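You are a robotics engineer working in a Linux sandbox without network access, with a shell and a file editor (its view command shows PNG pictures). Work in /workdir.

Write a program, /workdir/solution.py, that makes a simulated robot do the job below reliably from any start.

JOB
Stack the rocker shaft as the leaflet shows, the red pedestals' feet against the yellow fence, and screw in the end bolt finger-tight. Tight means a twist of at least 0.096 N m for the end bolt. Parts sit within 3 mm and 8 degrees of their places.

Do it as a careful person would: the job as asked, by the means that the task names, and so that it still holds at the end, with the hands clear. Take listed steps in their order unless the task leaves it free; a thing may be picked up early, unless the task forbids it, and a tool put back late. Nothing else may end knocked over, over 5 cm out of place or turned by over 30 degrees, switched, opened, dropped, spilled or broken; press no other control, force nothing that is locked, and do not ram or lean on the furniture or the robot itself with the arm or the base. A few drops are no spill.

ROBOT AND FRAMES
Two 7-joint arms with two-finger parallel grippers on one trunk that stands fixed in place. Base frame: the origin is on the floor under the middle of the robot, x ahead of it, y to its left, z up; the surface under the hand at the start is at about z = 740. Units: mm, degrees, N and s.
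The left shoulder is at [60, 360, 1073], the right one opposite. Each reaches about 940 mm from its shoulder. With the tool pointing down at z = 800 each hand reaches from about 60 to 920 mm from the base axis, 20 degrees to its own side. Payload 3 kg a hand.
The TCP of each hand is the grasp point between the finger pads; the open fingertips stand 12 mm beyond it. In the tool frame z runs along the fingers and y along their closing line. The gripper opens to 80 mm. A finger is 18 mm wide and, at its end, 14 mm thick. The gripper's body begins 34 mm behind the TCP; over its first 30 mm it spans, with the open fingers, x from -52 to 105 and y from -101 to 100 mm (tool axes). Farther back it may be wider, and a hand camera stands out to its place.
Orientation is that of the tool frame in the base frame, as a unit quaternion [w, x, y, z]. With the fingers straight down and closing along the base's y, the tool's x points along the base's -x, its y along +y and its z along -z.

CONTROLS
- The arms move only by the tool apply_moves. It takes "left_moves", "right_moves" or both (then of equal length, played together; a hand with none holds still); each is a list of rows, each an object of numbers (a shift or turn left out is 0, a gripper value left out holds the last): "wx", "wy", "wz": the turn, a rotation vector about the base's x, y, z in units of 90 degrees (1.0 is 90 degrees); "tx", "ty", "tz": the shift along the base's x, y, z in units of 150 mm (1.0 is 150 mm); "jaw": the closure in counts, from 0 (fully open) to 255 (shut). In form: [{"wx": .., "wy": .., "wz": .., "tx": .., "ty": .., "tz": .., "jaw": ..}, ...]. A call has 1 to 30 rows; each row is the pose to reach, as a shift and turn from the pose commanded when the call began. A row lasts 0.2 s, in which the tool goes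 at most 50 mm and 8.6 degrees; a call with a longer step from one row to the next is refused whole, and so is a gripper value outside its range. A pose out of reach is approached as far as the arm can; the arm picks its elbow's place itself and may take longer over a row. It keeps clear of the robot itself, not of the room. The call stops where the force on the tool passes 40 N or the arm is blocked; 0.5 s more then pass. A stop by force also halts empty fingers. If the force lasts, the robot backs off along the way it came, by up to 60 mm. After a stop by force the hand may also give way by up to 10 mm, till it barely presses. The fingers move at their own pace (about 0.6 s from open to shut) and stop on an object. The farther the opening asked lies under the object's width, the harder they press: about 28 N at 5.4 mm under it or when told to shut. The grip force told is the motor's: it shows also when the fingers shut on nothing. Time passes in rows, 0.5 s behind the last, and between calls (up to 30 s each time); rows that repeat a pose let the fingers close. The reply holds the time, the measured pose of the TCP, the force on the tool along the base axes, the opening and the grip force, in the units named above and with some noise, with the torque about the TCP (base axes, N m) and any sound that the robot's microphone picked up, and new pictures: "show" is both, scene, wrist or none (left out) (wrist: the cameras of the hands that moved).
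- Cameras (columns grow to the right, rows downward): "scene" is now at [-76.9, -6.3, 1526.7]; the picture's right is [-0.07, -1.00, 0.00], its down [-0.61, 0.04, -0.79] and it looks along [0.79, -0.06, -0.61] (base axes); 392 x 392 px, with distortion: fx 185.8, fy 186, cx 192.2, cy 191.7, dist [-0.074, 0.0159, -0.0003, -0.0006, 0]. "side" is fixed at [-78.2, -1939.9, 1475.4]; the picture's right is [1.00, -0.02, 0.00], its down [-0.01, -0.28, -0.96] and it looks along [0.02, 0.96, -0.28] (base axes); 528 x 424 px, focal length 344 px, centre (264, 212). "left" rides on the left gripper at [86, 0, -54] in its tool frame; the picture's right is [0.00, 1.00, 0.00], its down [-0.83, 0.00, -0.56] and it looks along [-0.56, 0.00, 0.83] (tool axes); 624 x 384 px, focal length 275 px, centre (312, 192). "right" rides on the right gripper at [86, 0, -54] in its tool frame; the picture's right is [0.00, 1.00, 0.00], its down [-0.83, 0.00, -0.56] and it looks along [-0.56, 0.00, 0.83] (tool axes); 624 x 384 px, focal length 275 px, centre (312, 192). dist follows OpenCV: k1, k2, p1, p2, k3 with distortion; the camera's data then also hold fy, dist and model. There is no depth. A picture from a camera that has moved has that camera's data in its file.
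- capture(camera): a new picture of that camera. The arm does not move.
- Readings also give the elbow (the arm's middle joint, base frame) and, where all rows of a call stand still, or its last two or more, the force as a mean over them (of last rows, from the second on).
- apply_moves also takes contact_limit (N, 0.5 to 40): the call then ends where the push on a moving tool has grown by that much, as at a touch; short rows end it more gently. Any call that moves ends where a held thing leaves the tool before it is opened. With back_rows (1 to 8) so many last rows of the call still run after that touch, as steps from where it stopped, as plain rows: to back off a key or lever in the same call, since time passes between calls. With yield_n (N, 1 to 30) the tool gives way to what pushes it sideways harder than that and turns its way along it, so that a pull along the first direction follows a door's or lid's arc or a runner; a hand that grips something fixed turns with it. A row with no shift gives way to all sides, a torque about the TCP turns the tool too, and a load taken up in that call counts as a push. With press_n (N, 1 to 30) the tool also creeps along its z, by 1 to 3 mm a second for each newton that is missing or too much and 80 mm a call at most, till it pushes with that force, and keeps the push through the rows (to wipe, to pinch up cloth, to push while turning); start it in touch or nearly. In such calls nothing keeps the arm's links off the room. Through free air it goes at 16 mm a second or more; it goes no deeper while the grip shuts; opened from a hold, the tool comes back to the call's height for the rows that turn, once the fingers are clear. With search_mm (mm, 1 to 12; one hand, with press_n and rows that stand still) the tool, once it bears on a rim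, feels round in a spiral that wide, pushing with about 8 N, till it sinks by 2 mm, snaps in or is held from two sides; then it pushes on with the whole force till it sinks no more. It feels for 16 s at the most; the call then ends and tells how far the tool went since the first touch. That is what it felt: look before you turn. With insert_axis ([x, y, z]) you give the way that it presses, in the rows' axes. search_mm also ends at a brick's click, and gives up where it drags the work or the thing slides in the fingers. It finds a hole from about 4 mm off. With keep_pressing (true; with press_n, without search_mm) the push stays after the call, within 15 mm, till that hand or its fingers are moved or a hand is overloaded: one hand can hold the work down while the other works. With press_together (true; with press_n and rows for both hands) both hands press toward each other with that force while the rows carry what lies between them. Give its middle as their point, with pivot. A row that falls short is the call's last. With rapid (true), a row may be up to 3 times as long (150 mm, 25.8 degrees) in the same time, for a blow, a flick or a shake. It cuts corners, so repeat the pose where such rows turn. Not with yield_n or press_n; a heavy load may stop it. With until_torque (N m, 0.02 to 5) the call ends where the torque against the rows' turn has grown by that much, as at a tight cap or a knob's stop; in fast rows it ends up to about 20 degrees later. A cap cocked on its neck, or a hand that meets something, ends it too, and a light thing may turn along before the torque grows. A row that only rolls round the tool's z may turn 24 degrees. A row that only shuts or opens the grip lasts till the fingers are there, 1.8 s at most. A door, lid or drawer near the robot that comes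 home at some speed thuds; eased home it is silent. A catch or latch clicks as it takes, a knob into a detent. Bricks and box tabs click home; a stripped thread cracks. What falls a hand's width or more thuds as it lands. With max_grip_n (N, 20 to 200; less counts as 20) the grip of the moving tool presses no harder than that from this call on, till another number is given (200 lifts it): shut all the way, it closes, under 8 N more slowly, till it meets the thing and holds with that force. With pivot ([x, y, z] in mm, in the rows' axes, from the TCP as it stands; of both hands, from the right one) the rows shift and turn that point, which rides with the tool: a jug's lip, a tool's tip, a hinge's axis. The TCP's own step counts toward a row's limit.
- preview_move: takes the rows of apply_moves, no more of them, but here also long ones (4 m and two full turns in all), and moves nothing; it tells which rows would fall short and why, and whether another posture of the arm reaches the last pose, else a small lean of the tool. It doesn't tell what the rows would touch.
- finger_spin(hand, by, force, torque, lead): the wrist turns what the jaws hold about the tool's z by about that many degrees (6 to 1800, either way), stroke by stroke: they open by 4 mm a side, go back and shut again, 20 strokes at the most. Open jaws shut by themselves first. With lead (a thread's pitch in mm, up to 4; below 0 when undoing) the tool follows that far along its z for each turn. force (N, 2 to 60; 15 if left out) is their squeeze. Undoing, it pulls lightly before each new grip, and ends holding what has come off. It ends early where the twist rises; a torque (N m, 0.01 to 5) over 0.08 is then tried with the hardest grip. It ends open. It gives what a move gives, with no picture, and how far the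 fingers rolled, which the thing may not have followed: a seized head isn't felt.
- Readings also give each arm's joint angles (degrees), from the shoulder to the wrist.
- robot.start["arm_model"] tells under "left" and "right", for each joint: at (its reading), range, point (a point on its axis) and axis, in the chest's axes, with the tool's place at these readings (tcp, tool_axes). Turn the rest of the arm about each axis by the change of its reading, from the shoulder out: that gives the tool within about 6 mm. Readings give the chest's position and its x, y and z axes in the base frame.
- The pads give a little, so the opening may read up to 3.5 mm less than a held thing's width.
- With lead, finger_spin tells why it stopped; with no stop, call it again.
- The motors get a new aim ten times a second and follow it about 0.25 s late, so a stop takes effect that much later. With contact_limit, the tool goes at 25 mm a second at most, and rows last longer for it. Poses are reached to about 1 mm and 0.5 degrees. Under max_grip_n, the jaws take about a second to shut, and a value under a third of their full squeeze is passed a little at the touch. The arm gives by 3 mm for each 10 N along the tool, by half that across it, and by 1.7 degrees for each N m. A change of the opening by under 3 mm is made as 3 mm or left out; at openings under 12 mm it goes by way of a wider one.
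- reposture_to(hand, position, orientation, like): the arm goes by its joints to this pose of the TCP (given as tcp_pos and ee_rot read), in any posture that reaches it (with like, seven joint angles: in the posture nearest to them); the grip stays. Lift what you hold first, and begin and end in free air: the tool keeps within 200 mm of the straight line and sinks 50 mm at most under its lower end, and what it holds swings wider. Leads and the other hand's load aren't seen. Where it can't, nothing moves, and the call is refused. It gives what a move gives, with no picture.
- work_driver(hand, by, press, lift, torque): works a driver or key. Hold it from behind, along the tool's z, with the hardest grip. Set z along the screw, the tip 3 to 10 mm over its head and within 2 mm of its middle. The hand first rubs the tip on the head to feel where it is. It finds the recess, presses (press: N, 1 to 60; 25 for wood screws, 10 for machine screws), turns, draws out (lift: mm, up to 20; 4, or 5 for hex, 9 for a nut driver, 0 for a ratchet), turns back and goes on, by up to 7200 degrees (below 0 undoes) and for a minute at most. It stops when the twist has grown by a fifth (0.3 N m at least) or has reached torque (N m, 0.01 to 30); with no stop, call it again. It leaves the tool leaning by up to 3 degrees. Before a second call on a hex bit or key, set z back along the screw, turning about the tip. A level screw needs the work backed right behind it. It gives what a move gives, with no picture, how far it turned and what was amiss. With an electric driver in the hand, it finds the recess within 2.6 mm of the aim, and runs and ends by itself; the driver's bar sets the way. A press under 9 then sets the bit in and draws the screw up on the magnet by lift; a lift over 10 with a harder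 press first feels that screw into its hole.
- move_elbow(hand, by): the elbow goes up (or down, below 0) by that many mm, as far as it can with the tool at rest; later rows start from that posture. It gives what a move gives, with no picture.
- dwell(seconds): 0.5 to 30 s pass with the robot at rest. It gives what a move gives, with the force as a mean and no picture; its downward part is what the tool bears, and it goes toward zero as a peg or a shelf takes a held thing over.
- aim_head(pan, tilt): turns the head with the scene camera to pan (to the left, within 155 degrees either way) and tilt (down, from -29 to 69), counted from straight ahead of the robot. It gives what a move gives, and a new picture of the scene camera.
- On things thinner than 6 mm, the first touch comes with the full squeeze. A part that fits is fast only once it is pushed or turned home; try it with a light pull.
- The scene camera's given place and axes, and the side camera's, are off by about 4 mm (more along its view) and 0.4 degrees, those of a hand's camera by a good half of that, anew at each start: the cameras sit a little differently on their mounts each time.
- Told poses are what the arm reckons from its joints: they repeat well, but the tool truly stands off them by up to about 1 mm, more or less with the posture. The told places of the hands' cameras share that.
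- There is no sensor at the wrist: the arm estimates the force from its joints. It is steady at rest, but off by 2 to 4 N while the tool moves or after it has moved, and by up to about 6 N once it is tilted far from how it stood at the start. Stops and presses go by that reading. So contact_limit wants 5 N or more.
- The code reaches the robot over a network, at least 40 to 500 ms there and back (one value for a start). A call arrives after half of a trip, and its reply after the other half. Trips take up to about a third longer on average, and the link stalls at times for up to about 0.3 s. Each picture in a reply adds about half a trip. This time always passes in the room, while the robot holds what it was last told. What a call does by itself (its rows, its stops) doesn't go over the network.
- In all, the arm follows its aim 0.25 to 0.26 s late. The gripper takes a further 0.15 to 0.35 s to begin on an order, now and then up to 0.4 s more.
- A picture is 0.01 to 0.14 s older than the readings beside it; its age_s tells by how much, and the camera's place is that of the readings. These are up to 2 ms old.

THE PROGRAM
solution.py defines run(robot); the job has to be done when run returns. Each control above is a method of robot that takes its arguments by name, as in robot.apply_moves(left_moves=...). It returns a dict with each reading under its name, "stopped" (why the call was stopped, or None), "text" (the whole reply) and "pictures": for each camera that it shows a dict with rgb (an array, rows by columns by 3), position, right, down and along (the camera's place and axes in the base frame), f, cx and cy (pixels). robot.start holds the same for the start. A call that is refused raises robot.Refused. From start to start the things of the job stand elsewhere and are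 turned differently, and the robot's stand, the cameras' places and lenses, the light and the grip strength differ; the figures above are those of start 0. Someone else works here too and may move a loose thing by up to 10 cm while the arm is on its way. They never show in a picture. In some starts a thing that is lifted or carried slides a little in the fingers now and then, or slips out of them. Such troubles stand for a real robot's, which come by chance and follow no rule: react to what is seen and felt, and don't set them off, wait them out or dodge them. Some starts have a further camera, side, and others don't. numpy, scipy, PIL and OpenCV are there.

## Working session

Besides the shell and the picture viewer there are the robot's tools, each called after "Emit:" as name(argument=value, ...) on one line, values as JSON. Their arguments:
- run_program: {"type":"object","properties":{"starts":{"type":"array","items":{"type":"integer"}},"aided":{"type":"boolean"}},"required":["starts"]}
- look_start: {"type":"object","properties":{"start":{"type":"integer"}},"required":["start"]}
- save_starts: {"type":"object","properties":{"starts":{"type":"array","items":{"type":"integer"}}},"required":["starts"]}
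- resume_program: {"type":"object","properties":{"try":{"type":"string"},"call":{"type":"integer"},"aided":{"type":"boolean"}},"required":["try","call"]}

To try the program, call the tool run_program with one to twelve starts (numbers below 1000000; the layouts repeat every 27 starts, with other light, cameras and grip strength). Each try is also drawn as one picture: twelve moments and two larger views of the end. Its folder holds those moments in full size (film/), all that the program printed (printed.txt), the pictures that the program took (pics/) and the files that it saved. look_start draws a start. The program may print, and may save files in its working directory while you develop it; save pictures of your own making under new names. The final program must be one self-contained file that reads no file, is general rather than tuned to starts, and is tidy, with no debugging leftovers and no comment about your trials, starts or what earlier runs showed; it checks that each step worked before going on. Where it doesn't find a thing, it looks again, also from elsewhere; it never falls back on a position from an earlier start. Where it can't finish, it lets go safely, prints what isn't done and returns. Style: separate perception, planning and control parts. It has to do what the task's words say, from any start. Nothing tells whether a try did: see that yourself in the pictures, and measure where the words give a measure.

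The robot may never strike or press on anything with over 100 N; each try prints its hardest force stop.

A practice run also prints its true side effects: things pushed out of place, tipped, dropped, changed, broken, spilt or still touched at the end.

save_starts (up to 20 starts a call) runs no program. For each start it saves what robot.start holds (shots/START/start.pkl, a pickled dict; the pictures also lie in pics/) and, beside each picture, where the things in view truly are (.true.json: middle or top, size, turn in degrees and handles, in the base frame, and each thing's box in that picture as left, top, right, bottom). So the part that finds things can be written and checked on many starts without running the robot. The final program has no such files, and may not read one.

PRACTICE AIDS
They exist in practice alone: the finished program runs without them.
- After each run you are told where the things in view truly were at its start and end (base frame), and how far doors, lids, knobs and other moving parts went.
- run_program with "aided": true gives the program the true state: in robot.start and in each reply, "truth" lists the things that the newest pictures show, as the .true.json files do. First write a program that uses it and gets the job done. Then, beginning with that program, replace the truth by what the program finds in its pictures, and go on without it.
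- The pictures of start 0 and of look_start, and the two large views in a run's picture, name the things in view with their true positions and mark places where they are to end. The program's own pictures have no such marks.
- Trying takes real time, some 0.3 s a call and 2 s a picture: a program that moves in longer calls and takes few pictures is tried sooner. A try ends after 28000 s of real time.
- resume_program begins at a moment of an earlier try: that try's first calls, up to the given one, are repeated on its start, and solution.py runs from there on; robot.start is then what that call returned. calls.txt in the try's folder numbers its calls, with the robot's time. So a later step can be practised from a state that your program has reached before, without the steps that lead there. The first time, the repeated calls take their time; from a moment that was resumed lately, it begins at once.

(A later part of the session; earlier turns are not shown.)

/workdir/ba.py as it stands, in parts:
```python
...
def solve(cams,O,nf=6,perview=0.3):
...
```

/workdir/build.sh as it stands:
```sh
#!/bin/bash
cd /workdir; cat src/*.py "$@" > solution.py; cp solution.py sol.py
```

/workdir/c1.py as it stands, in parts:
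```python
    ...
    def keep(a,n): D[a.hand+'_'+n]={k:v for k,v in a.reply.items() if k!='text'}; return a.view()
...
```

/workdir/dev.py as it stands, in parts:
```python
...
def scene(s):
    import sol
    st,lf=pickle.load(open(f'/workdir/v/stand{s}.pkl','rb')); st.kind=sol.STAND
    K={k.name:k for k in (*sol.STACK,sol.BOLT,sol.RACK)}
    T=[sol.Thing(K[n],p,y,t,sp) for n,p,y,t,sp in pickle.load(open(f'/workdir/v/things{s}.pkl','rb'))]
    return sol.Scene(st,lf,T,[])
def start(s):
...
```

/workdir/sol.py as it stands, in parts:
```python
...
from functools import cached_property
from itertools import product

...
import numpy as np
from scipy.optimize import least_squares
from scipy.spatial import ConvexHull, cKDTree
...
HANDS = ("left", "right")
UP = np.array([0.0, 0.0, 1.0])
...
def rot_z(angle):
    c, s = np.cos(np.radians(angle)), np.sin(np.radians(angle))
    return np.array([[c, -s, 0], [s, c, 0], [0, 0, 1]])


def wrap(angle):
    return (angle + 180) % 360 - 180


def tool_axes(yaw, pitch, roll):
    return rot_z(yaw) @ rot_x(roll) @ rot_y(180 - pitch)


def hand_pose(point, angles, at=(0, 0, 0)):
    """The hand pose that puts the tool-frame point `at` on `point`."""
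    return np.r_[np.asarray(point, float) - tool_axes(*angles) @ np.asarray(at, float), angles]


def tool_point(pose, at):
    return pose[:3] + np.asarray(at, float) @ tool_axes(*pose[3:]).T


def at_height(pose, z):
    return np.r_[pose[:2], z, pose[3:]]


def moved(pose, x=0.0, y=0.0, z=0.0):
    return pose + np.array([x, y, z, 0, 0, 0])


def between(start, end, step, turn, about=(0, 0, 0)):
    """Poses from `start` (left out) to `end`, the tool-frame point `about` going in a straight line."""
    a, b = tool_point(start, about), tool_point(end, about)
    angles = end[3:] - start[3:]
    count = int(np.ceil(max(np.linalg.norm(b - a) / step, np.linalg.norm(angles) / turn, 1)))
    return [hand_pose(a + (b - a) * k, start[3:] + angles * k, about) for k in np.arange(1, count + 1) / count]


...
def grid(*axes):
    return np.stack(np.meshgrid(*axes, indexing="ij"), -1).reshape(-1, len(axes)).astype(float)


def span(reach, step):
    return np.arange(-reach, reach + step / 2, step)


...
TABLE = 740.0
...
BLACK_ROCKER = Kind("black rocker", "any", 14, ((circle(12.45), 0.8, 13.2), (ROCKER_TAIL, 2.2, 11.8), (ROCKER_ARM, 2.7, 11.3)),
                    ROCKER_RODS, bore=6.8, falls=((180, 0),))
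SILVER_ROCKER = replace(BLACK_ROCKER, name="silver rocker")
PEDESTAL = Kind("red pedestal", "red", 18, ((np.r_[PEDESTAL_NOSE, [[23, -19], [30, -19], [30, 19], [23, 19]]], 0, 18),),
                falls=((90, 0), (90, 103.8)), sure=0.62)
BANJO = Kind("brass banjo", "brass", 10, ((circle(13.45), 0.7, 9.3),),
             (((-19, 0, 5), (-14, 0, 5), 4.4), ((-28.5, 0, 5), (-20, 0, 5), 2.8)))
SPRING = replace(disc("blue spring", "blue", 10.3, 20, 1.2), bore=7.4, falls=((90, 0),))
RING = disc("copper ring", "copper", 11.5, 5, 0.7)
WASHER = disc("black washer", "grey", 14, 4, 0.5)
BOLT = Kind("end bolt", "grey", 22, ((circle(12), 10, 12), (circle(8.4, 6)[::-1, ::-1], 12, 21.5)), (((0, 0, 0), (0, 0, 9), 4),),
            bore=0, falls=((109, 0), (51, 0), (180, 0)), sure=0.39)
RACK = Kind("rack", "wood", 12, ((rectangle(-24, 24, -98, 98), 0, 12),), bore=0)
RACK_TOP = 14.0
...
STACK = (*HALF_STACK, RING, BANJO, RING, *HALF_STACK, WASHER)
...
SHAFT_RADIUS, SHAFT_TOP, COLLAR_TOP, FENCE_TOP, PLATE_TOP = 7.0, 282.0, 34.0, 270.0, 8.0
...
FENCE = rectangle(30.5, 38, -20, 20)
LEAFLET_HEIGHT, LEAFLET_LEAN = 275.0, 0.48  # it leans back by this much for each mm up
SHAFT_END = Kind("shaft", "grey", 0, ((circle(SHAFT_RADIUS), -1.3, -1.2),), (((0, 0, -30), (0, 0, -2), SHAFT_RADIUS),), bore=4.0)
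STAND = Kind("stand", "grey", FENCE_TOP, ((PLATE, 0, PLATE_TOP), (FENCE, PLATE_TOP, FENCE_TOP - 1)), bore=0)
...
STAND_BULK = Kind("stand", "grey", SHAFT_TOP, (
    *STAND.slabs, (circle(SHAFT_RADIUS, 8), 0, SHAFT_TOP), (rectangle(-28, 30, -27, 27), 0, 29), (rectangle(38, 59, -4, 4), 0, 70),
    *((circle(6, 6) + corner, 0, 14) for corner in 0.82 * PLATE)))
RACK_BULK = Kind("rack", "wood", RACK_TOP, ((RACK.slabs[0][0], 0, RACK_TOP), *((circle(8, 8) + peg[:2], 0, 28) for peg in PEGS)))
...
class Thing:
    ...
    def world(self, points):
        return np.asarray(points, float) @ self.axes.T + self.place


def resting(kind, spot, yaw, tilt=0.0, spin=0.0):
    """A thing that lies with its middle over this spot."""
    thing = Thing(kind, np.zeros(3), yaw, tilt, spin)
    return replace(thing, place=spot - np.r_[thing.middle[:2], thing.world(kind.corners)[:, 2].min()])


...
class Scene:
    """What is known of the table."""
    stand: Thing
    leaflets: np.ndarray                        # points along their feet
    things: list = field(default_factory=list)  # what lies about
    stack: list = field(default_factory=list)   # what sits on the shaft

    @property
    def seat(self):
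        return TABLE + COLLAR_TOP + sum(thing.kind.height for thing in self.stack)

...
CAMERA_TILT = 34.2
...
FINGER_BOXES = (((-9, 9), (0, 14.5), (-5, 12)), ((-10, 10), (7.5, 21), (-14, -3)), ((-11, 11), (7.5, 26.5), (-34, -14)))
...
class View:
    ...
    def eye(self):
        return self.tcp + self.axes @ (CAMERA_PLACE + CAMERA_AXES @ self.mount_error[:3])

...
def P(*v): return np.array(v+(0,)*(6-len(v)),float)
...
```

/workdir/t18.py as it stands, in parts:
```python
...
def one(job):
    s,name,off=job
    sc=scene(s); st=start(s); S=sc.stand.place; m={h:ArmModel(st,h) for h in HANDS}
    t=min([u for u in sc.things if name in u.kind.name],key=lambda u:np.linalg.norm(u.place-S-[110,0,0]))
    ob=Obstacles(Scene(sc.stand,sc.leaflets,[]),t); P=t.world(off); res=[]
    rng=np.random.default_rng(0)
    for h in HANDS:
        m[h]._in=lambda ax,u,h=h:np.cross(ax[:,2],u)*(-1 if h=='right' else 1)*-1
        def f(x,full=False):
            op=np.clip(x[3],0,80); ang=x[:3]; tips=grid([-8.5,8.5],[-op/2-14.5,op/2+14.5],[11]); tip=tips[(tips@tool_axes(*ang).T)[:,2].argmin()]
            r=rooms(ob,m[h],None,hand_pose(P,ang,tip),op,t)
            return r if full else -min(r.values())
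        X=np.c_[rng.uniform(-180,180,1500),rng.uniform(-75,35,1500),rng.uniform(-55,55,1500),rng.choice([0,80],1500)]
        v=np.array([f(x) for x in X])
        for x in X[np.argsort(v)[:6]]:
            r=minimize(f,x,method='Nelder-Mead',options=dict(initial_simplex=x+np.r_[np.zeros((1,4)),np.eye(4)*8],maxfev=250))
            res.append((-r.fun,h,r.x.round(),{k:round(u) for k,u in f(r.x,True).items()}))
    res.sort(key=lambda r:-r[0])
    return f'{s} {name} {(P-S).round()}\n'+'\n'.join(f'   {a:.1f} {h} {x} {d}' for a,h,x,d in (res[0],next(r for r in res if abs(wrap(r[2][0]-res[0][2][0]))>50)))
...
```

View /workdir/v/a.png

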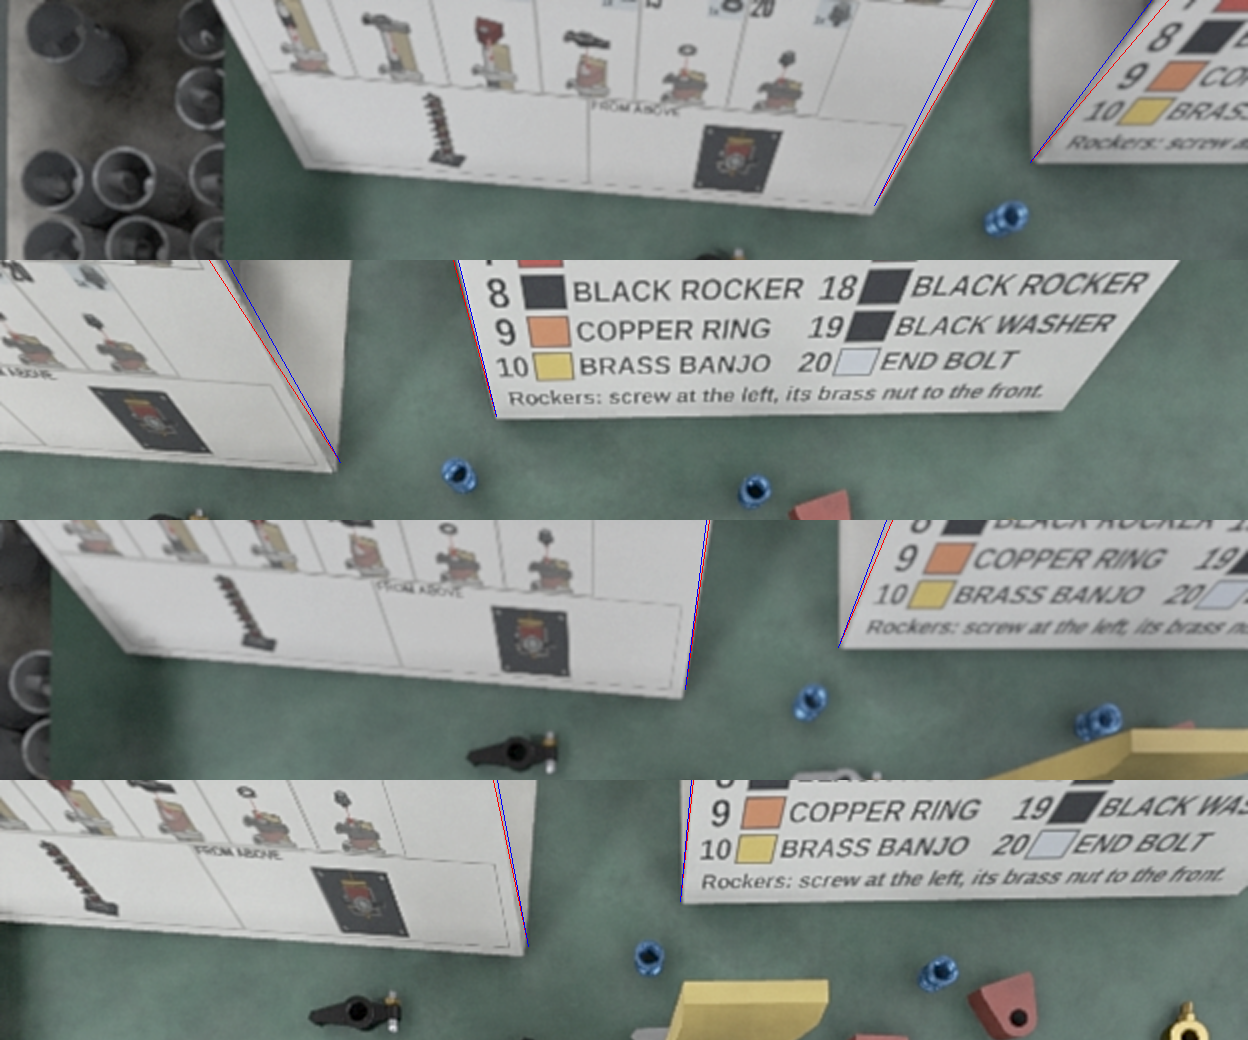

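```bash
cd /workdir
python3 - <<'EOF'
p='src/a_base.py'; s=open(p).read()
s=s.replace("np.linalg.norm(angles) / turn","np.abs(angles).sum() / turn")
s=s.replace("from itertools import product","from itertools import chain, islice, product").replace("import least_squares","import least_squares, minimize")
s=s.replace('''def at_height(pose, z):''','''def unit(vector):
    return np.asarray(vector, float) / np.linalg.norm(vector)


def at_height(pose, z):''')
s=s.replace('''def moved(pose, x=0.0, y=0.0, z=0.0):
    return pose + np.array([x, y, z, 0, 0, 0])''','''def moved(pose, shift):
    return np.r_[pose[:3] + shift, pose[3:]]''')
open(p,'w').write(s)
p='src/b_parts.py'; s=open(p).read()
s=s.replace("275.0, 0.48","275.0, 0.56")
s=s.replace('''    leaflets: np.ndarray                        # points along their feet
''','''    leaflets: np.ndarray                        # points along their feet
    spots: np.ndarray                           # places on the table top, well away from its edges
    shaft_ends: dict                            # where each hand finds the middle of the shaft's end
''')
open(p,'w').write(s)
EOF
cat > src/f_reach.py <<'EOF'

# ======================================================================================================
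# Planning: what an arm reaches and what it would touch
# ======================================================================================================

SIDE = {"left": 1, "right": -1}
# Boxes in the right tool's frame that hold the gripper's body, its plug, its camera with the bracket, and
# the handle on the wrist.  The left hand is its mirror image.
BODY_BOXES = np.array([((-22, 22), (-102, 102), (-108, -34)), ((-52, -22), (-17, 17), (-78, -38)),
                       ((77, 106), (-14, 14), (-76, -44)), ((22, 85), (-8, 8), (-108, -66)),
                       ((-38, 38), (-90, 0), (-146, -106))], float)
FINGER_GAP, BODY_GAP, ARM_GAP = 1.2, 4.0, 6.0  # what each should keep from anything
WRIST_HEIGHT, WRIST_OFFSET, ARM_LENGTH = 212.0, 88.0, 716.0
OTHER_ARM = 340.0  # from the middle plane to an arm that is parked
AMPLE = 30.0       # more room than this isn't counted


class ArmModel:
    """The kinematics of one arm.  Like the robot, it follows a path with the least change of its joints."""

    def __init__(self, start, hand):
        model, chest = start["arm_model"][hand], np.array(start["chest axes"], float).T
        origin = np.array(start["chest position"], float)
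        self.hand, self.zero, self.limits = hand, np.array(model["at"]), np.array(model["range"]) + [4, -4]
        self.limits[3, 0] = 34  # the elbow stays bent
        self.points, self.tcp = (np.array(model[name]) @ chest.T + origin for name in ("point", "tcp"))
        self.shoulder = self.points[1]
        self.lines = np.array([unit(chest @ axis) for axis in model["axis"]])
        self.axes = Rotation.from_matrix(chest @ np.array(model["tool_axes"]).T).as_matrix()
        self.inward = -SIDE[hand] * np.sign(self.lines[5, 1])
        self.forward = np.sign(self.lines[4] @ (self.points[5] - self.points[3]))

    def frames(self, joints):
        turns = Rotation.from_rotvec(self.lines * (joints - self.zero)[:, None], degrees=True).as_matrix()
        turn, shift, points, lines = np.eye(3), np.zeros(3), [], []
        for point, line, own in zip(self.points, self.lines, turns):
            points.append(turn @ point + shift)
            lines.append(turn @ line)
            turn = turn @ own
            shift = points[-1] - turn @ point
        return turn @ self.tcp + shift, turn @ self.axes, np.array(points), np.array(lines)

    def follow(self, joints, pose):
        """The joints with which it arrives at a nearby pose, and spheres that hold the arm there; None if it can't."""
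        goal = tool_axes(*pose[3:])
        for _ in range(14):
            tcp, axes, points, lines = self.frames(joints)
            turn = goal @ axes.T
            miss = np.r_[(pose[:3] - tcp) / 300, (turn - turn.T)[[2, 0, 1], [1, 2, 0]] / 2]
            if np.abs(miss).max() < 0.004:
                return joints, self.spheres(pose, points[5], -self.forward * lines[4], self.inward * lines[5])
            slopes = np.vstack([np.cross(lines, tcp - points).T / 300, lines.T])
            change = slopes.T @ np.linalg.solve(slopes @ slopes.T + 0.0005 * np.eye(6), miss)
            joints = np.clip(joints + np.degrees(change) / max(1, np.abs(change).max() / 0.4), *self.limits.T)
        return None

    def stretched(self, pose):
        """How much reach it has to spare at a far pose, and spheres that roughly hold the arm there."""
        along = tool_axes(*pose[3:])[:, 2]
        top = pose[:3] - WRIST_HEIGHT * along
        across = unit(np.cross(along, self.shoulder - top))
        wrist = top + WRIST_OFFSET * np.cross(across, along)
        spheres = self.spheres(pose, wrist, unit(self.shoulder - wrist), -SIDE[self.hand] * across)
        return ARM_LENGTH - np.linalg.norm(self.shoulder - wrist), spheres

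    @staticmethod
    def spheres(pose, wrist, back, inward):
        forearm = np.array([(0, 0), (0, 45), (0, 78), (70, 85), (140, 70), (210, 15), (280, 0)]) @ [back, inward]
        flange = tool_point(pose, np.outer([125, 165, 205, 245], -UP))
        return np.vstack([wrist + forearm, flange]), np.array([55, 56, 52, 42, 44, 62, 60, 47, 46, 46, 48])


def mirrored(boxes):
    return np.stack([boxes[:, 0], -boxes[:, 1, ::-1], boxes[:, 2]], 1)


def hand_boxes(hand, opening):
    """Boxes that hold the fingers (the first six) and the rest of the hand, and the gap that each should keep."""
    finger = np.array(FINGER_BOXES, float) + [[0], [opening / 2], [0]]
    boxes = np.vstack([finger, mirrored(finger), BODY_BOXES if hand == "right" else mirrored(BODY_BOXES)])
    return boxes, np.r_[[FINGER_GAP] * 6, [BODY_GAP] * len(BODY_BOXES)]


def hand_depths(hand, pose, opening):
    """How far each box of the hand, with its gap, reaches below the TCP."""
    boxes, gaps = hand_boxes(hand, opening)
    return (boxes * -tool_axes(*pose[3:])[2][:, None]).max(2).sum(1) + gaps


def bulk(thing):
    return thing.world({RACK: RACK_BULK, STAND: STAND_BULK}.get(thing.kind, thing.kind).cloud)


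def leaflet_bulk(feet):
    """Points on the faces of the leaflets, and some way behind them."""
    rises = np.outer(np.arange(0, LEAFLET_HEIGHT + 1, 11), [LEAFLET_LEAN, 0, 1])
    faces = np.c_[feet[::2], np.full(len(feet[::2]), TABLE)][:, None] + rises
    return np.vstack([faces.reshape(-1, 3), *(faces[::2, ::2].reshape(-1, 3) + [depth, 0, 0] for depth in (20, 40, 60))])


class Obstacles:
    """The table and some of what stands on it, as points.  Room is what is left beyond the gaps to be kept."""

    def __init__(self, clouds):
        self.points = np.vstack(clouds)
        self.tree = cKDTree(self.points)

    def hand_room(self, hand, pose, opening):
        axes = tool_axes(*pose[3:])
        boxes, gaps = hand_boxes(hand, opening)
        near = (self.points[self.tree.query_ball_point(pose[:3] - 70 * axes[:, 2], 145)] - pose[:3]) @ axes
        beyond = np.abs(near[:, None] - boxes.mean(2)) - np.ptp(boxes, axis=2) / 2
        distances = np.linalg.norm(np.maximum(beyond, 0), axis=2) + np.minimum(beyond.max(2), 0)
        return min((distances - gaps).min(initial=AMPLE), pose[2] - hand_depths(hand, pose, opening).max() - TABLE)

    def arm_room(self, hand, centres, radii):
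        distances = np.min([self.tree.query(centres)[0], centres[:, 2] - TABLE, SIDE[hand] * centres[:, 1] + OTHER_ARM], 0)
        return (distances - radii).min() - ARM_GAP

    def distance(self, points):
        return self.tree.query(points)[0].min()

    def trace(self, model, joints, stops, opening, load=None, least=-0.01):
        """The joints at the end of a way through these poses and the least room on it; None if that is under `least`.

        `load` holds points of a carried thing in the tool frame."""
        room = AMPLE
        for start, end in zip(stops, stops[1:]):
            for pose in between(start, end, 25, 15):
                reached = model.follow(joints, pose)
                if reached is None:
                    return None
                joints, spheres = reached
                room = min(room, self.arm_room(model.hand, *spheres), self.hand_room(model.hand, pose, opening))
                if load is not None:
                    room = min(room, self.distance(tool_point(pose, load)) - BODY_GAP)
                if room < least:
                    return None
        return joints, room
EOF
cat > src/g_plan.py <<'EOF'

# ======================================================================================================
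# Planning: holds
# ======================================================================================================

MIDDLE_YAW = {"left": -72.0, "right": 72.0}  # of what each wrist can turn


@dataclass(frozen=True, eq=False)
class Hold:
    """How a hand meets a part: this point of the part's frame lies at this point of the tool's frame."""
    point: tuple
    at: tuple
    width: float          # of the part between the pads
    turn: float = 180.0   # the hand's yaw less the part's
    pitch: float = 0.0    # the hand's, when the part is upright
    roll: float = 0.0
    opening: float = 80.0

    def pose(self, thing, near_yaw):
        yaw = near_yaw + wrap(thing.yaw + self.turn - near_yaw)
        return hand_pose(thing.world(self.point), (yaw, self.pitch - self.lean(thing), self.roll), self.at)

    def lean(self, thing):
        return np.cos(np.radians(self.turn)) * thing.tilt

    def turned(self, thing, turn, pitch, **changes):
        """This hold with the hand at that pitch as the thing lies now."""
        hold = replace(self, turn=turn, **changes)
        return replace(hold, pitch=pitch + hold.lean(thing))


def around(middles, offsets):
    return tuple(middle + offset for offset in offsets for middle in middles)


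ANY_TURN = tuple(range(0, 360, 15))
ROCKER_GRIPS = ((Hold((0, -5, 7), (0, 0, 6.5), 68.1), (180, 0)),
                (Hold((0, 0, 7), (0, 0, 6.5), 24.4), around((90, 270), (0, -15, 15))))
# For each kind its grips with the turns that suit them.  The first one takes a part down the shaft.
GRIPS = {
    BLACK_ROCKER: ROCKER_GRIPS,
    SILVER_ROCKER: ROCKER_GRIPS,
    PEDESTAL: ((Hold((25.5, 0, 8.5), (7.5, 0, 9.5), 37.3), (180,)),
               (Hold((22, 0, 9), (0, 0, 6.5), 37.3), (0, 180)),
               (Hold((8.5, 0, 9), (0, 0, 6.5), 42.5), (90, 270))),
    BANJO: ((Hold((0, 0, 5), (0, 0, 8.5), 25.8), around((180, 0), (0, -20, 20, -40, 40))),),
    SPRING: ((Hold((0, 0, 10), (0, 0, 5), 20.2), ANY_TURN),),
    RING: ((Hold((0, 0, 2.5), (0, 0, 5.5), 21.6), ANY_TURN),),
    WASHER: ((Hold((0, 0, 2), (0, 0, 7.5), 26.5), ANY_TURN),),
    BOLT: ((Hold((0, 0, 17), (0, 0, 9), 17.5), tuple(range(30, 360, 60))),),
}
SHAFT_PITCHES, CARRY_PITCHES = (0, -15), (0, -12, 10, -24, 20, -35, -44)
PITCH_RANGE = (-46, 25)  # of a hand whose fingers are down on the table


def shaft_grips(thing):
    """The grips, turns and pitches with which a thing can go straight to its place in the stack."""
    grip, turns = GRIPS[thing.kind][0]
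    if thing.upright:
        for pitch in SHAFT_PITCHES[:1 if thing.kind is BOLT else None]:
            yield from ((grip, turn, pitch) for turn in (turns if thing.kind.round or thing.kind is BOLT else turns[:1]))


def righted_tilt(thing):
    """The tilt at which to set a thing down, as near to upright as one turn of the hand gets it."""
    least = max(0, thing.tilt - np.ptp(PITCH_RANGE) - 3)
    return min([tilt for tilt, _ in thing.kind.falls if least <= tilt < thing.tilt - 30 and least > 20] or [least])


def carry_grips(thing):
    """The grips, turns and pitches with which a thing can be set down elsewhere, upright if it has fallen over."""
    if thing.upright:
        for pitch, (grip, turns) in product(CARRY_PITCHES, GRIPS[thing.kind]):
            yield from ((grip, turn, pitch) for turn in turns)
        return
    across = (rot_z(-thing.spin) @ [0, 1, 0])
    low, high = np.sort(thing.kind.corners @ across)[[0, -1]]
    middle = thing.kind.cloud.mean(0) * [1, 1, 0] + thing.kind.height / 2 * UP
    grip = Hold(middle + ((low + high) / 2 - middle @ across) * across, (0, 0, 7), high - low - 1)
    spare = np.ptp(PITCH_RANGE) - (thing.tilt - righted_tilt(thing))
    for share in (0.5, 0.2, 0.8):
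        yield grip, 0, PITCH_RANGE[0] + share * spare
        yield grip, 180, PITCH_RANGE[1] - share * spare


def clear_of_floor(hand, hold, things):
    """The hold, taken nearer to the fingertips if they would else touch what one of these things lies on."""
    for thing in things:
        pose = hold.pose(thing, 0)
        floor = thing.floor if thing.floor < TABLE + RACK_TOP + 3 else TABLE + RACK_TOP
        lift = max(0, floor + hand_depths(hand, pose, hold.opening)[:6].max() - pose[2])
        hold = replace(hold, at=hold.at + lift * -tool_axes(*pose[3:])[2])
    return hold


def pressing_points(thing, way):
    """Points of the thing's frame where a fingertip can press on it to drag it that way, the handiest first."""
    way = np.asarray(way, float)
    if not thing.upright:
        return [(np.r_[thing.middle[:2], thing.world(thing.kind.corners)[:, 2].max()] - thing.place) @ thing.axes]
    if thing.kind is SPRING:  # it would tip over unless it is held down by its trailing rim
        return [-8.5 * way @ thing.axes + thing.kind.height * UP]
    points = []
    for outline, _, top in thing.kind.slabs[-1 if thing.kind is BOLT else 0:]:
        outward = outline - outline.mean(0)
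        inset = outline - 4.5 * outward / np.linalg.norm(outward, axis=1, keepdims=True)
        points.append(np.c_[inset, np.full(len(inset), top)])
    points = np.vstack(points)
    best = [np.argmax(thing.world(points) @ rot_z(angle) @ way) for angle in (0, -50, 50)]
    return list(points[list(dict.fromkeys(best))])


def pressing_hold(thing, point, yaw, pitch, roll, opening):
    """The hold in which the lowest corner of the fingers is on that point of the thing."""
    opening = np.clip(opening, 0, 80)
    corners = grid([-8.5, 8.5], [-opening / 2 - 14.5, opening / 2 + 14.5], [11])
    corner = corners[(corners @ tool_axes(yaw, pitch, roll)[2]).argmin()]
    return Hold(point, corner, 0, roll=roll, opening=opening).turned(thing, yaw - thing.yaw, pitch)


# ======================================================================================================
# Planning: actions
# ======================================================================================================

TRANSIT = TABLE + SHAFT_TOP + 40  # a TCP this high takes the hand and its load over everything
HOVER, NEAR = 90.0, 35.0          # heights over a part from which the hand looks at it
SQUEEZE = -5.0                    # the room that a slow hand may make do with, if there is no other way


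@dataclass
class Action:
    """A hand's visit to a part, to stack it, to carry it off or to drag it off."""
    purpose: str
    hand: str
    thing: Thing
    hold: Hold
    way: list             # from the hand's post to above the part
    room: float           # the least on that way
    pose: np.ndarray      # at the part
    joints: np.ndarray    # at the part
    target: Thing = None  # where the part ends, if on the table
    onward: list = None   # from the part to its target


@dataclass
class Threading:
    """The poses that take a held part onto the shaft and down to its seat."""
    target: Thing
    above: np.ndarray
    on: np.ndarray
    swing: list
    release: np.ndarray
    away: np.ndarray


class Planner:
    def __init__(self, models, scene):
        self.models, self.scene = models, scene
        self.joints = {}  # of each arm at its post

    def post(self, hand):
        """Where a hand starts and ends each action: before the shaft's end, its camera looking straight down."""
        stand = self.scene.stand
        return np.r_[stand.world([-75, 0, TRANSIT - TABLE]), stand.yaw - 180 * SIDE[hand], -CAMERA_TILT, 0]

    def obstacles(self, without=None, parts=True):
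        scene = self.scene
        things = [thing for thing in scene.things if thing is not without and (parts or thing.kind is RACK)]
        return Obstacles([leaflet_bulk(scene.leaflets), *map(bulk, [scene.stand, *scene.stack, *things])])

    def hands_for(self, thing):
        return sorted(HANDS, key=lambda hand: np.linalg.norm(self.models[hand].shoulder - thing.place))

    # ---- ways ----

    def ways_up(self, hand, pose):
        """Ways from a pose near the table to the hand's post."""
        inward = unit((self.models[hand].shoulder - pose[:3]) * [1, 1, 0])
        backward = -tool_axes(*pose[3:])[:, 2] * [1, 1, 0]
        hub = np.array([520, 220 * SIDE[hand], TRANSIT, pose[3], 0, 0])
        for shift in (0 * inward, 250 * backward, 70 * inward, 120 * np.array([0, SIDE[hand], 0]), 140 * inward):
            top = at_height(moved(pose, shift), max(TRANSIT, pose[2]))
            yield [pose, top, self.post(hand)]
            yield [pose, top, hub, self.post(hand)]

    def way_home(self, hand, joints, pose, opening):
        """The roomiest way to the post from wherever the hand is, and its room."""
        obstacles, best = self.obstacles(), ([at_height(pose, max(TRANSIT, pose[2])), self.post(hand)], -AMPLE)
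        for first in (pose, moved(pose, NEAR * UP), moved(pose, -60 * tool_axes(*pose[3:])[:, 2])):
            start = obstacles.trace(self.models[hand], joints, [pose, first], opening, least=SQUEEZE)
            for way in self.ways_up(hand, first) if start else ():
                traced = obstacles.trace(self.models[hand], start[0], way, opening, least=best[1] + 2)
                if traced:
                    best = way, traced[1]
                if best[1] > AMPLE / 2:
                    return best
        return best

    def visit(self, purpose, hand, thing, hold, obstacles, least=-0.01):
        """The action that brings the hand to this hold, or None if there is no way."""
        model, pose = self.models[hand], hold.pose(thing, MIDDLE_YAW[hand])
        if model.stretched(pose)[0] < 0 or obstacles.hand_room(hand, pose, hold.opening) < least:
            return None
        hover = moved(pose, HOVER * UP)
        load = None if purpose == "drag" else (bulk(thing) - pose[:3]) @ tool_axes(*pose[3:])
        for way in self.ways_up(hand, hover):
            above = obstacles.trace(model, self.joints[hand], way[::-1], hold.opening, load, least)
            if above:
                down = obstacles.trace(model, above[0], [hover, pose], hold.opening, least=least)
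                return down and Action(purpose, hand, thing, hold, way[::-1], above[1], pose, down[0])
        return None

    def gripping(self, purpose, thing, grips, obstacles):
        """The actions that take a thing with one of these grips, roughly the safest first."""
        holds = []
        for hand, (rank, (grip, turn, pitch)), margin in product(self.hands_for(thing), enumerate(grips), (14, 7)):
            hold = grip.turned(thing, turn, pitch, opening=min(80, grip.width + margin))
            hold = clear_of_floor(hand, hold, [thing, replace(thing, place=thing.place)])
            pose = hold.pose(thing, MIDDLE_YAW[hand])
            reach = self.models[hand].stretched(pose)[0]
            if reach > 0 and hold.at[2] < 11.6 and obstacles.hand_room(hand, pose, hold.opening) > -0.01:
                room = obstacles.hand_room(hand, moved(pose, 6 * UP), hold.opening)
                awkward = abs(pose[3] - 1.7 * MIDDLE_YAW[hand]) / 40 + max(0, 60 - reach) / 10
                holds.append((abs(pitch) / 4 - min(room, 6) - margin / 2 + awkward + rank / 100, hand, hold))
        for _, hand, hold in sorted(holds, key=lambda entry: entry[0])[:30]:
            action = self.visit(purpose, hand, thing, hold, obstacles)
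            if action:
                yield action

    # ---- stacking ----

    def threading(self, hand, kind, hold):
        """How a part in this hold goes from the hand's post to its seat; None if it can't."""
        scene, model, end = self.scene, self.models[hand], self.scene.shaft_ends[hand]
        obstacles, post = self.obstacles(), self.post(hand)
        bottom = end[2] - 1 if kind is BOLT else scene.seat + end[2] - TABLE - SHAFT_TOP
        # The last two are taken from the side, where no rocker arm lies under the fingers.
        facing = post[3] + 90 * SIDE[hand] * (kind in (WASHER, BOLT))
        yaw = facing - hold.turn if kind.round or kind is BOLT else scene.stand.yaw
        target = Thing(kind, np.r_[end[:2], bottom], yaw)
        seated = hold.pose(target, facing)

        def pose(rise, pitch=hold.pitch):
            return hand_pose(target.world(hold.point) + rise * UP, (seated[3], pitch, 0), hold.at)

        def clear(pose, away):
            return min(obstacles.hand_room(hand, *state) for state in product((pose, moved(pose, away / 3)), (hold.width, hold.opening))) >= 0

        top = end[2] - bottom
        swung, backward = -84 if kind is PEDESTAL else -75, rot_z(seated[3]) @ [60, 0, 15]
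        for pitch, away, most in ((hold.pitch, 40 * UP, 11), (swung, backward, 50)):
            for fall in np.arange(0.5, min(most, max(top - 3, 1)), 1.5):
                release = pose(fall, pitch)
                if not clear(release, away):
                    continue
                depth = max(top - min(9.5 + kind.height, 17 + kind.height / 2), fall)
                swing = [] if pitch == hold.pitch else [pose(depth, pitch - 4), pose(depth, pitch)]
                plan = Threading(target, pose(top + 6), pose(depth), swing, release, moved(release, away))
                stops = [post, at_height(plan.above, TRANSIT), plan.on, *swing[1:], release]
                down = obstacles.trace(model, self.joints[hand], stops, hold.width)
                if down and obstacles.trace(model, down[0], [release, plan.away, post], hold.opening):
                    return plan
                if not obstacles.trace(model, self.joints[hand], stops[:-1], hold.width):
                    break
        return None

    def stacking(self, thing, obstacles):
        """An action that takes this part straight to the shaft, or None."""
        known = {}
        for action in self.gripping("stack", thing, list(shaft_grips(thing)), obstacles):
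            key = action.hand, action.hold.pitch
            if key not in known:
                known[key] = self.threading(action.hand, thing.kind, action.hold)
            if known[key]:
                return action
        return None

    # ---- making room ----

    def free_spots(self, hand, thing):
        """Places on the table with room all round, those handy for this hand first."""
        spots = self.scene.spots
        spots = spots[spots[:, 0] < self.scene.stand.place[0] - 90]
        room = self.obstacles(thing).tree.query(spots)[0]
        cost = np.linalg.norm(spots[:, :2] - [510, 170 * SIDE[hand]], axis=1) + 8 * np.maximum(75 - room, 0)
        chosen = []
        for spot in spots[np.argsort(cost)]:
            if len(chosen) < 3 and all(np.linalg.norm(spot - other) > 90 for other in chosen):
                chosen.append(spot)
        return chosen

    def setting_down(self, hand, thing, hold, joints, starts, obstacles):
        """Where a held thing can be put so that it is easy to take again, and the way there from one of the starts."""
        model, around_it = self.models[hand], self.obstacles(thing)
        yaws = sorted(range(0, 360, 45), key=lambda yaw: abs(wrap(yaw + hold.turn - starts[0][0][3])))
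        for spot, yaw in product(self.free_spots(hand, thing), yaws):
            target = resting(thing.kind, spot, yaw, 0 if thing.upright else righted_tilt(thing), thing.spin)
            pose = hold.pose(target, MIDDLE_YAW[hand])
            pose = moved(pose, max(0.5, TABLE + hand_depths(hand, pose, hold.opening).max() - pose[2]) * UP)
            hover = moved(pose, HOVER * UP)
            load = (bulk(target) - pose[:3]) @ tool_axes(*pose[3:])
            if around_it.hand_room(hand, pose, hold.opening) < -0.01:
                continue
            for start, top in product(starts, (hover, at_height(hover, TRANSIT))):
                over = obstacles.trace(model, joints, [*start, top, hover], hold.width, load)
                if over and around_it.trace(model, over[0], [hover, pose], hold.opening):
                    if not target.upright or self.stacking(replace(target, tilt=0), around_it):
                        return target, [*start, top, hover, pose]
                    break
        return None

    def carrying(self, thing, obstacles):
        """Actions that carry a part to a free place."""
        for action in islice(self.gripping("carry", thing, list(carry_grips(thing)), obstacles), 6):
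            joints = self.models[action.hand].follow(action.joints, action.way[-1])
            starts = [action.way[:-2:-1], action.way[:-3:-1], action.way[:0:-1]]
            found = joints and self.setting_down(action.hand, thing, action.hold, joints[0], starts, obstacles)
            if found:
                yield replace(action, target=found[0], onward=found[1])

    def pressing(self, hand, thing, obstacles):
        """Holds in which a fingertip is on a part, found by a search for the roomiest pose; with their room."""
        model = self.models[hand]

        def room(point, values):
            hold = pressing_hold(thing, point, *values)
            pose = hold.pose(thing, MIDDLE_YAW[hand])
            reach, spheres = model.stretched(pose)
            return min(reach - 2, obstacles.hand_room(hand, pose, hold.opening) if reach > -40 else 0, obstacles.arm_room(hand, *spheres))

        def cost(values, point):
            return -min(room(point, values), 10) + np.abs(values[1:3]).sum() / 50 + max(0, abs(values[0] - MIDDLE_YAW[hand]) - 165)

        trials = grid(MIDDLE_YAW[hand] + span(160, 20), np.arange(-55, 35, 14), span(48, 12) + 3, [0, 80])
        points = pressing_points(thing, [0, SIDE[hand], 0])
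        starts = sorted(((cost(values, point), values, point) for point in points for values in trials), key=lambda trial: trial[0])
        tried = []
        for _, values, point in starts:
            if len(tried) < 8 and all(np.abs(values - other).max() > 25 for other in tried):
                tried.append(values)
                simplex = values + np.r_[np.zeros((1, 4)), 7 * np.eye(4)]
                best = minimize(cost, values, (point,), "Nelder-Mead", options=dict(initial_simplex=simplex, maxfev=160)).x
                yield room(point, best), hand, pressing_hold(thing, point, *best)

    def dragging(self, thing, obstacles):
        """Actions that drag a part out of a corner where the fingers can't close on it."""
        holds = [entry for hand in HANDS for entry in self.pressing(hand, thing, obstacles) if entry[0] > SQUEEZE]
        shifts = sorted(grid([0, -25, -50, -80, 20], [150, 120, 90, 60, 35], [0]), key=lambda shift: 0.6 * shift[0] - shift[1])
        cloud = bulk(thing)
        for room, hand, hold in sorted(holds, key=lambda entry: -entry[0]):
            least = max(min(room - 3, 0), SQUEEZE)
            action = self.visit("drag", hand, thing, hold, obstacles, least)
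            for shift in np.multiply(shifts, [1, SIDE[hand], 0]) if action else ():
                onward = [action.pose, moved(action.pose, shift), moved(action.pose, shift + NEAR * UP)]
                gap = min(obstacles.distance(cloud + share * shift) for share in np.linspace(0.05, 1, 20))
                if gap > min(3, obstacles.distance(cloud) - 1) and obstacles.trace(self.models[hand], action.joints, onward, hold.opening, least=least):
                    yield replace(action, target=replace(thing, place=thing.place + shift), onward=onward)
                    break

    def in_the_way(self, action):
        """The loose parts that the hand, or the part that it drags, would touch."""
        hand, hold, thing = action.hand, action.hold, action.thing
        stops = [action.way[-1], *(action.onward if action.purpose == "drag" else [action.pose])]
        shift = action.target.place - thing.place if action.purpose == "drag" else 0
        swept = np.vstack([bulk(thing) + share * shift for share in np.linspace(0, 1, 20)])
        found = []
        for other in self.scene.things:
            if other is not thing and other.kind is not RACK:
                alone = Obstacles([bulk(other)])
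                if alone.distance(swept) < 3 * (action.purpose == "drag") or \
                        not alone.trace(self.models[hand], action.joints, [action.pose, *stops], hold.opening, least=SQUEEZE * 0.2):
                    found.append(other)
        return found

    def freeing(self, thing, waiting=()):
        """The next action that helps to get this part into the open: on the part itself or on one in its way."""
        action = next(self.carrying(thing, self.obstacles(thing)), None)
        if action:
            return action
        fixed, options = self.obstacles(thing, parts=False), []
        for action in chain(islice(self.carrying(thing, fixed), 2), islice(self.dragging(thing, fixed), 4)):
            blockers = self.in_the_way(action)
            if not blockers:
                return action
            options.append(blockers)
            if action.purpose == "carry" and not waiting:
                break
        for blocker in dict.fromkeys(chain(*sorted(options, key=len))):
            action = blocker not in waiting and len(waiting) < 3 and self.freeing(blocker, (*waiting, thing))
            if action:
                return action
        return None

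    def cornered(self):
        """The parts behind the stand, which get harder to reach as the stack grows; the outermost first."""
        stand = self.scene.stand
        places = {thing: (thing.middle - stand.place) @ stand.axes for thing in self.scene.things if thing.kind is not RACK}
        return sorted((thing for thing, (x, y, _) in places.items() if x > 55 and abs(y) < 75), key=lambda thing: -abs(places[thing][1]))

    def next_action(self, kind):
        """What to do next so that a part of this kind gets onto the shaft; None if nothing helps."""
        for thing in self.cornered() if not self.scene.stack else ():
            action = self.freeing(thing)
            if action:
                return action
        # Parts at the front go first: they are in the way of the hand while the stack is low.
        things = sorted((thing for thing in self.scene.things if thing.kind is kind),
                        key=lambda thing: np.linalg.norm(thing.place - self.scene.stand.world([-150, 0, 0])))
        actions = chain((self.stacking(thing, self.obstacles(thing)) for thing in things), map(self.freeing, things))
        return next(filter(None, actions), None)
EOF
./build.sh
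python3 - <<'EOF'
p='dev.py'; s=open(p).read()
s=s.replace("return sol.Scene(st,lf,T,[])","return sol.Scene(st,lf,sol.grid(np.arange(420,700,15),sol.span(420,15),[740]),{h:st.place+[0,0,282] for h in sol.HANDS},T,[])")
open(p,'w').write(s)
EOF
cat > t20.py <<'EOF'
# offline dry run of the planner
from dev import *
from sol import *
import sol, time, sys
from multiprocessing import Pool
def setup(s):
    sc=scene(s); st=start(s); m={h:ArmModel(st,h) for h in HANDS}; P=Planner(m,sc); ob=P.obstacles()
    for t in sc.things:
        if t.kind is BOLT and s==4: b=resting(BOLT,np.array([457,-131,740.]),20,109); t.place,t.yaw,t.tilt=b.place,b.yaw,b.tilt
    for h in HANDS:
        p0=np.r_[st[h+'_tcp_pos'],0,0,0]; sd=SIDE[h]
        P.joints[h]=ob.trace(m[h],np.array(st[h+'_joint angles']),[p0,np.array([540,sd*500,1120,0,0,0]),np.array([560,sd*500,1090,-180*sd,-34,0]),P.post(h)],80)[0]
    return P
def one(s):
    t0=time.time(); P=setup(s); sc=P.scene; o=[]; n=0
    for kind in (*STACK,BOLT):
        while True:
            a=P.next_action(kind); n+=1
            if a is None or n>45: return f'{s} FAIL {kind.name} {[(t.place-sc.stand.place).round() for t in sc.things if t.kind is kind]} '+' '.join(o)+f' t={time.time()-t0:.0f}'
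            sc.things.remove(a.thing); k=a.thing.kind.name.split()[-1][:2]
            if a.purpose=='stack':
                th=P.threading(a.hand,kind,a.hold); sc.stack.append(th.target)
                fall=tool_point(th.release,a.hold.at)[2]-th.target.world(a.hold.point)[2]
                if V: o.append(f'{k}{a.hand[0]}{a.hold.pitch:.0f}{"s" if th.swing else ""}/{fall:.0f}')
                break
            if a.target.upright: a.target=resting(a.target.kind,a.target.spot*[1,1,0]+[0,0,740],a.target.yaw)
            sc.things.append(a.target)
            o.append(f'[{a.purpose[0]}{k}{a.hand[0]}'+(f' {(a.thing.place-sc.stand.place)[:2].round()} {a.pose[3:].round()} r{a.room:.0f} {(a.target.place-a.thing.place)[:2].round()}' if a.purpose=='drag' else f'{a.pose[4]:.0f}')+']')
    return f'{s} ok '+' '.join(o)+f' t={time.time()-t0:.0f}'
V=len(sys.argv)>1
if __name__=='__main__':
  with Pool(2) as p:
    for l in p.imap(one,list(map(int,sys.argv[1:])) or range(27)): print(l,flush=True)
EOF
time OMP_NUM_THREADS=1 python3 t20.py 0 23
```

```text
0 ok [crol-12] [dpel [77. -3.] [ 84. -41.   1.] r10 [  0. 150.]] rol0s/10 pel-15s/32 ror0s/34 spr0s/38 ror0s/0 pel-15s/6 rol-15s/0 rir0s/10 bar0s/0 rir0s/10 [crol0] rol0s/0 [cper0] pel-15s/29 rol0s/0 spr0s/2 rol0/8 [cper-24] per0/0 [crol0] rol0/0 [cwar0] war0/0 bor0/0 t=111
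23 ok [crol-44] ror0s/11 per-15s/32 ror0s/0 spr-15s/2 rol0s/0 [cpel0] pel-15s/6 ror0s/0 rir0s/10 bar0s/0 rir0s/10 rol0s/0 [cper10] per-15s/29 rol0s/0 spr0s/2 [crol0] ror0/8 [cper0] pel0/0 [crol10] rol0/0 [cwar0] war0/0 bor0/0 t=37
real	1m51.627s
user	2m19.184s
sys	0m8.312s
```

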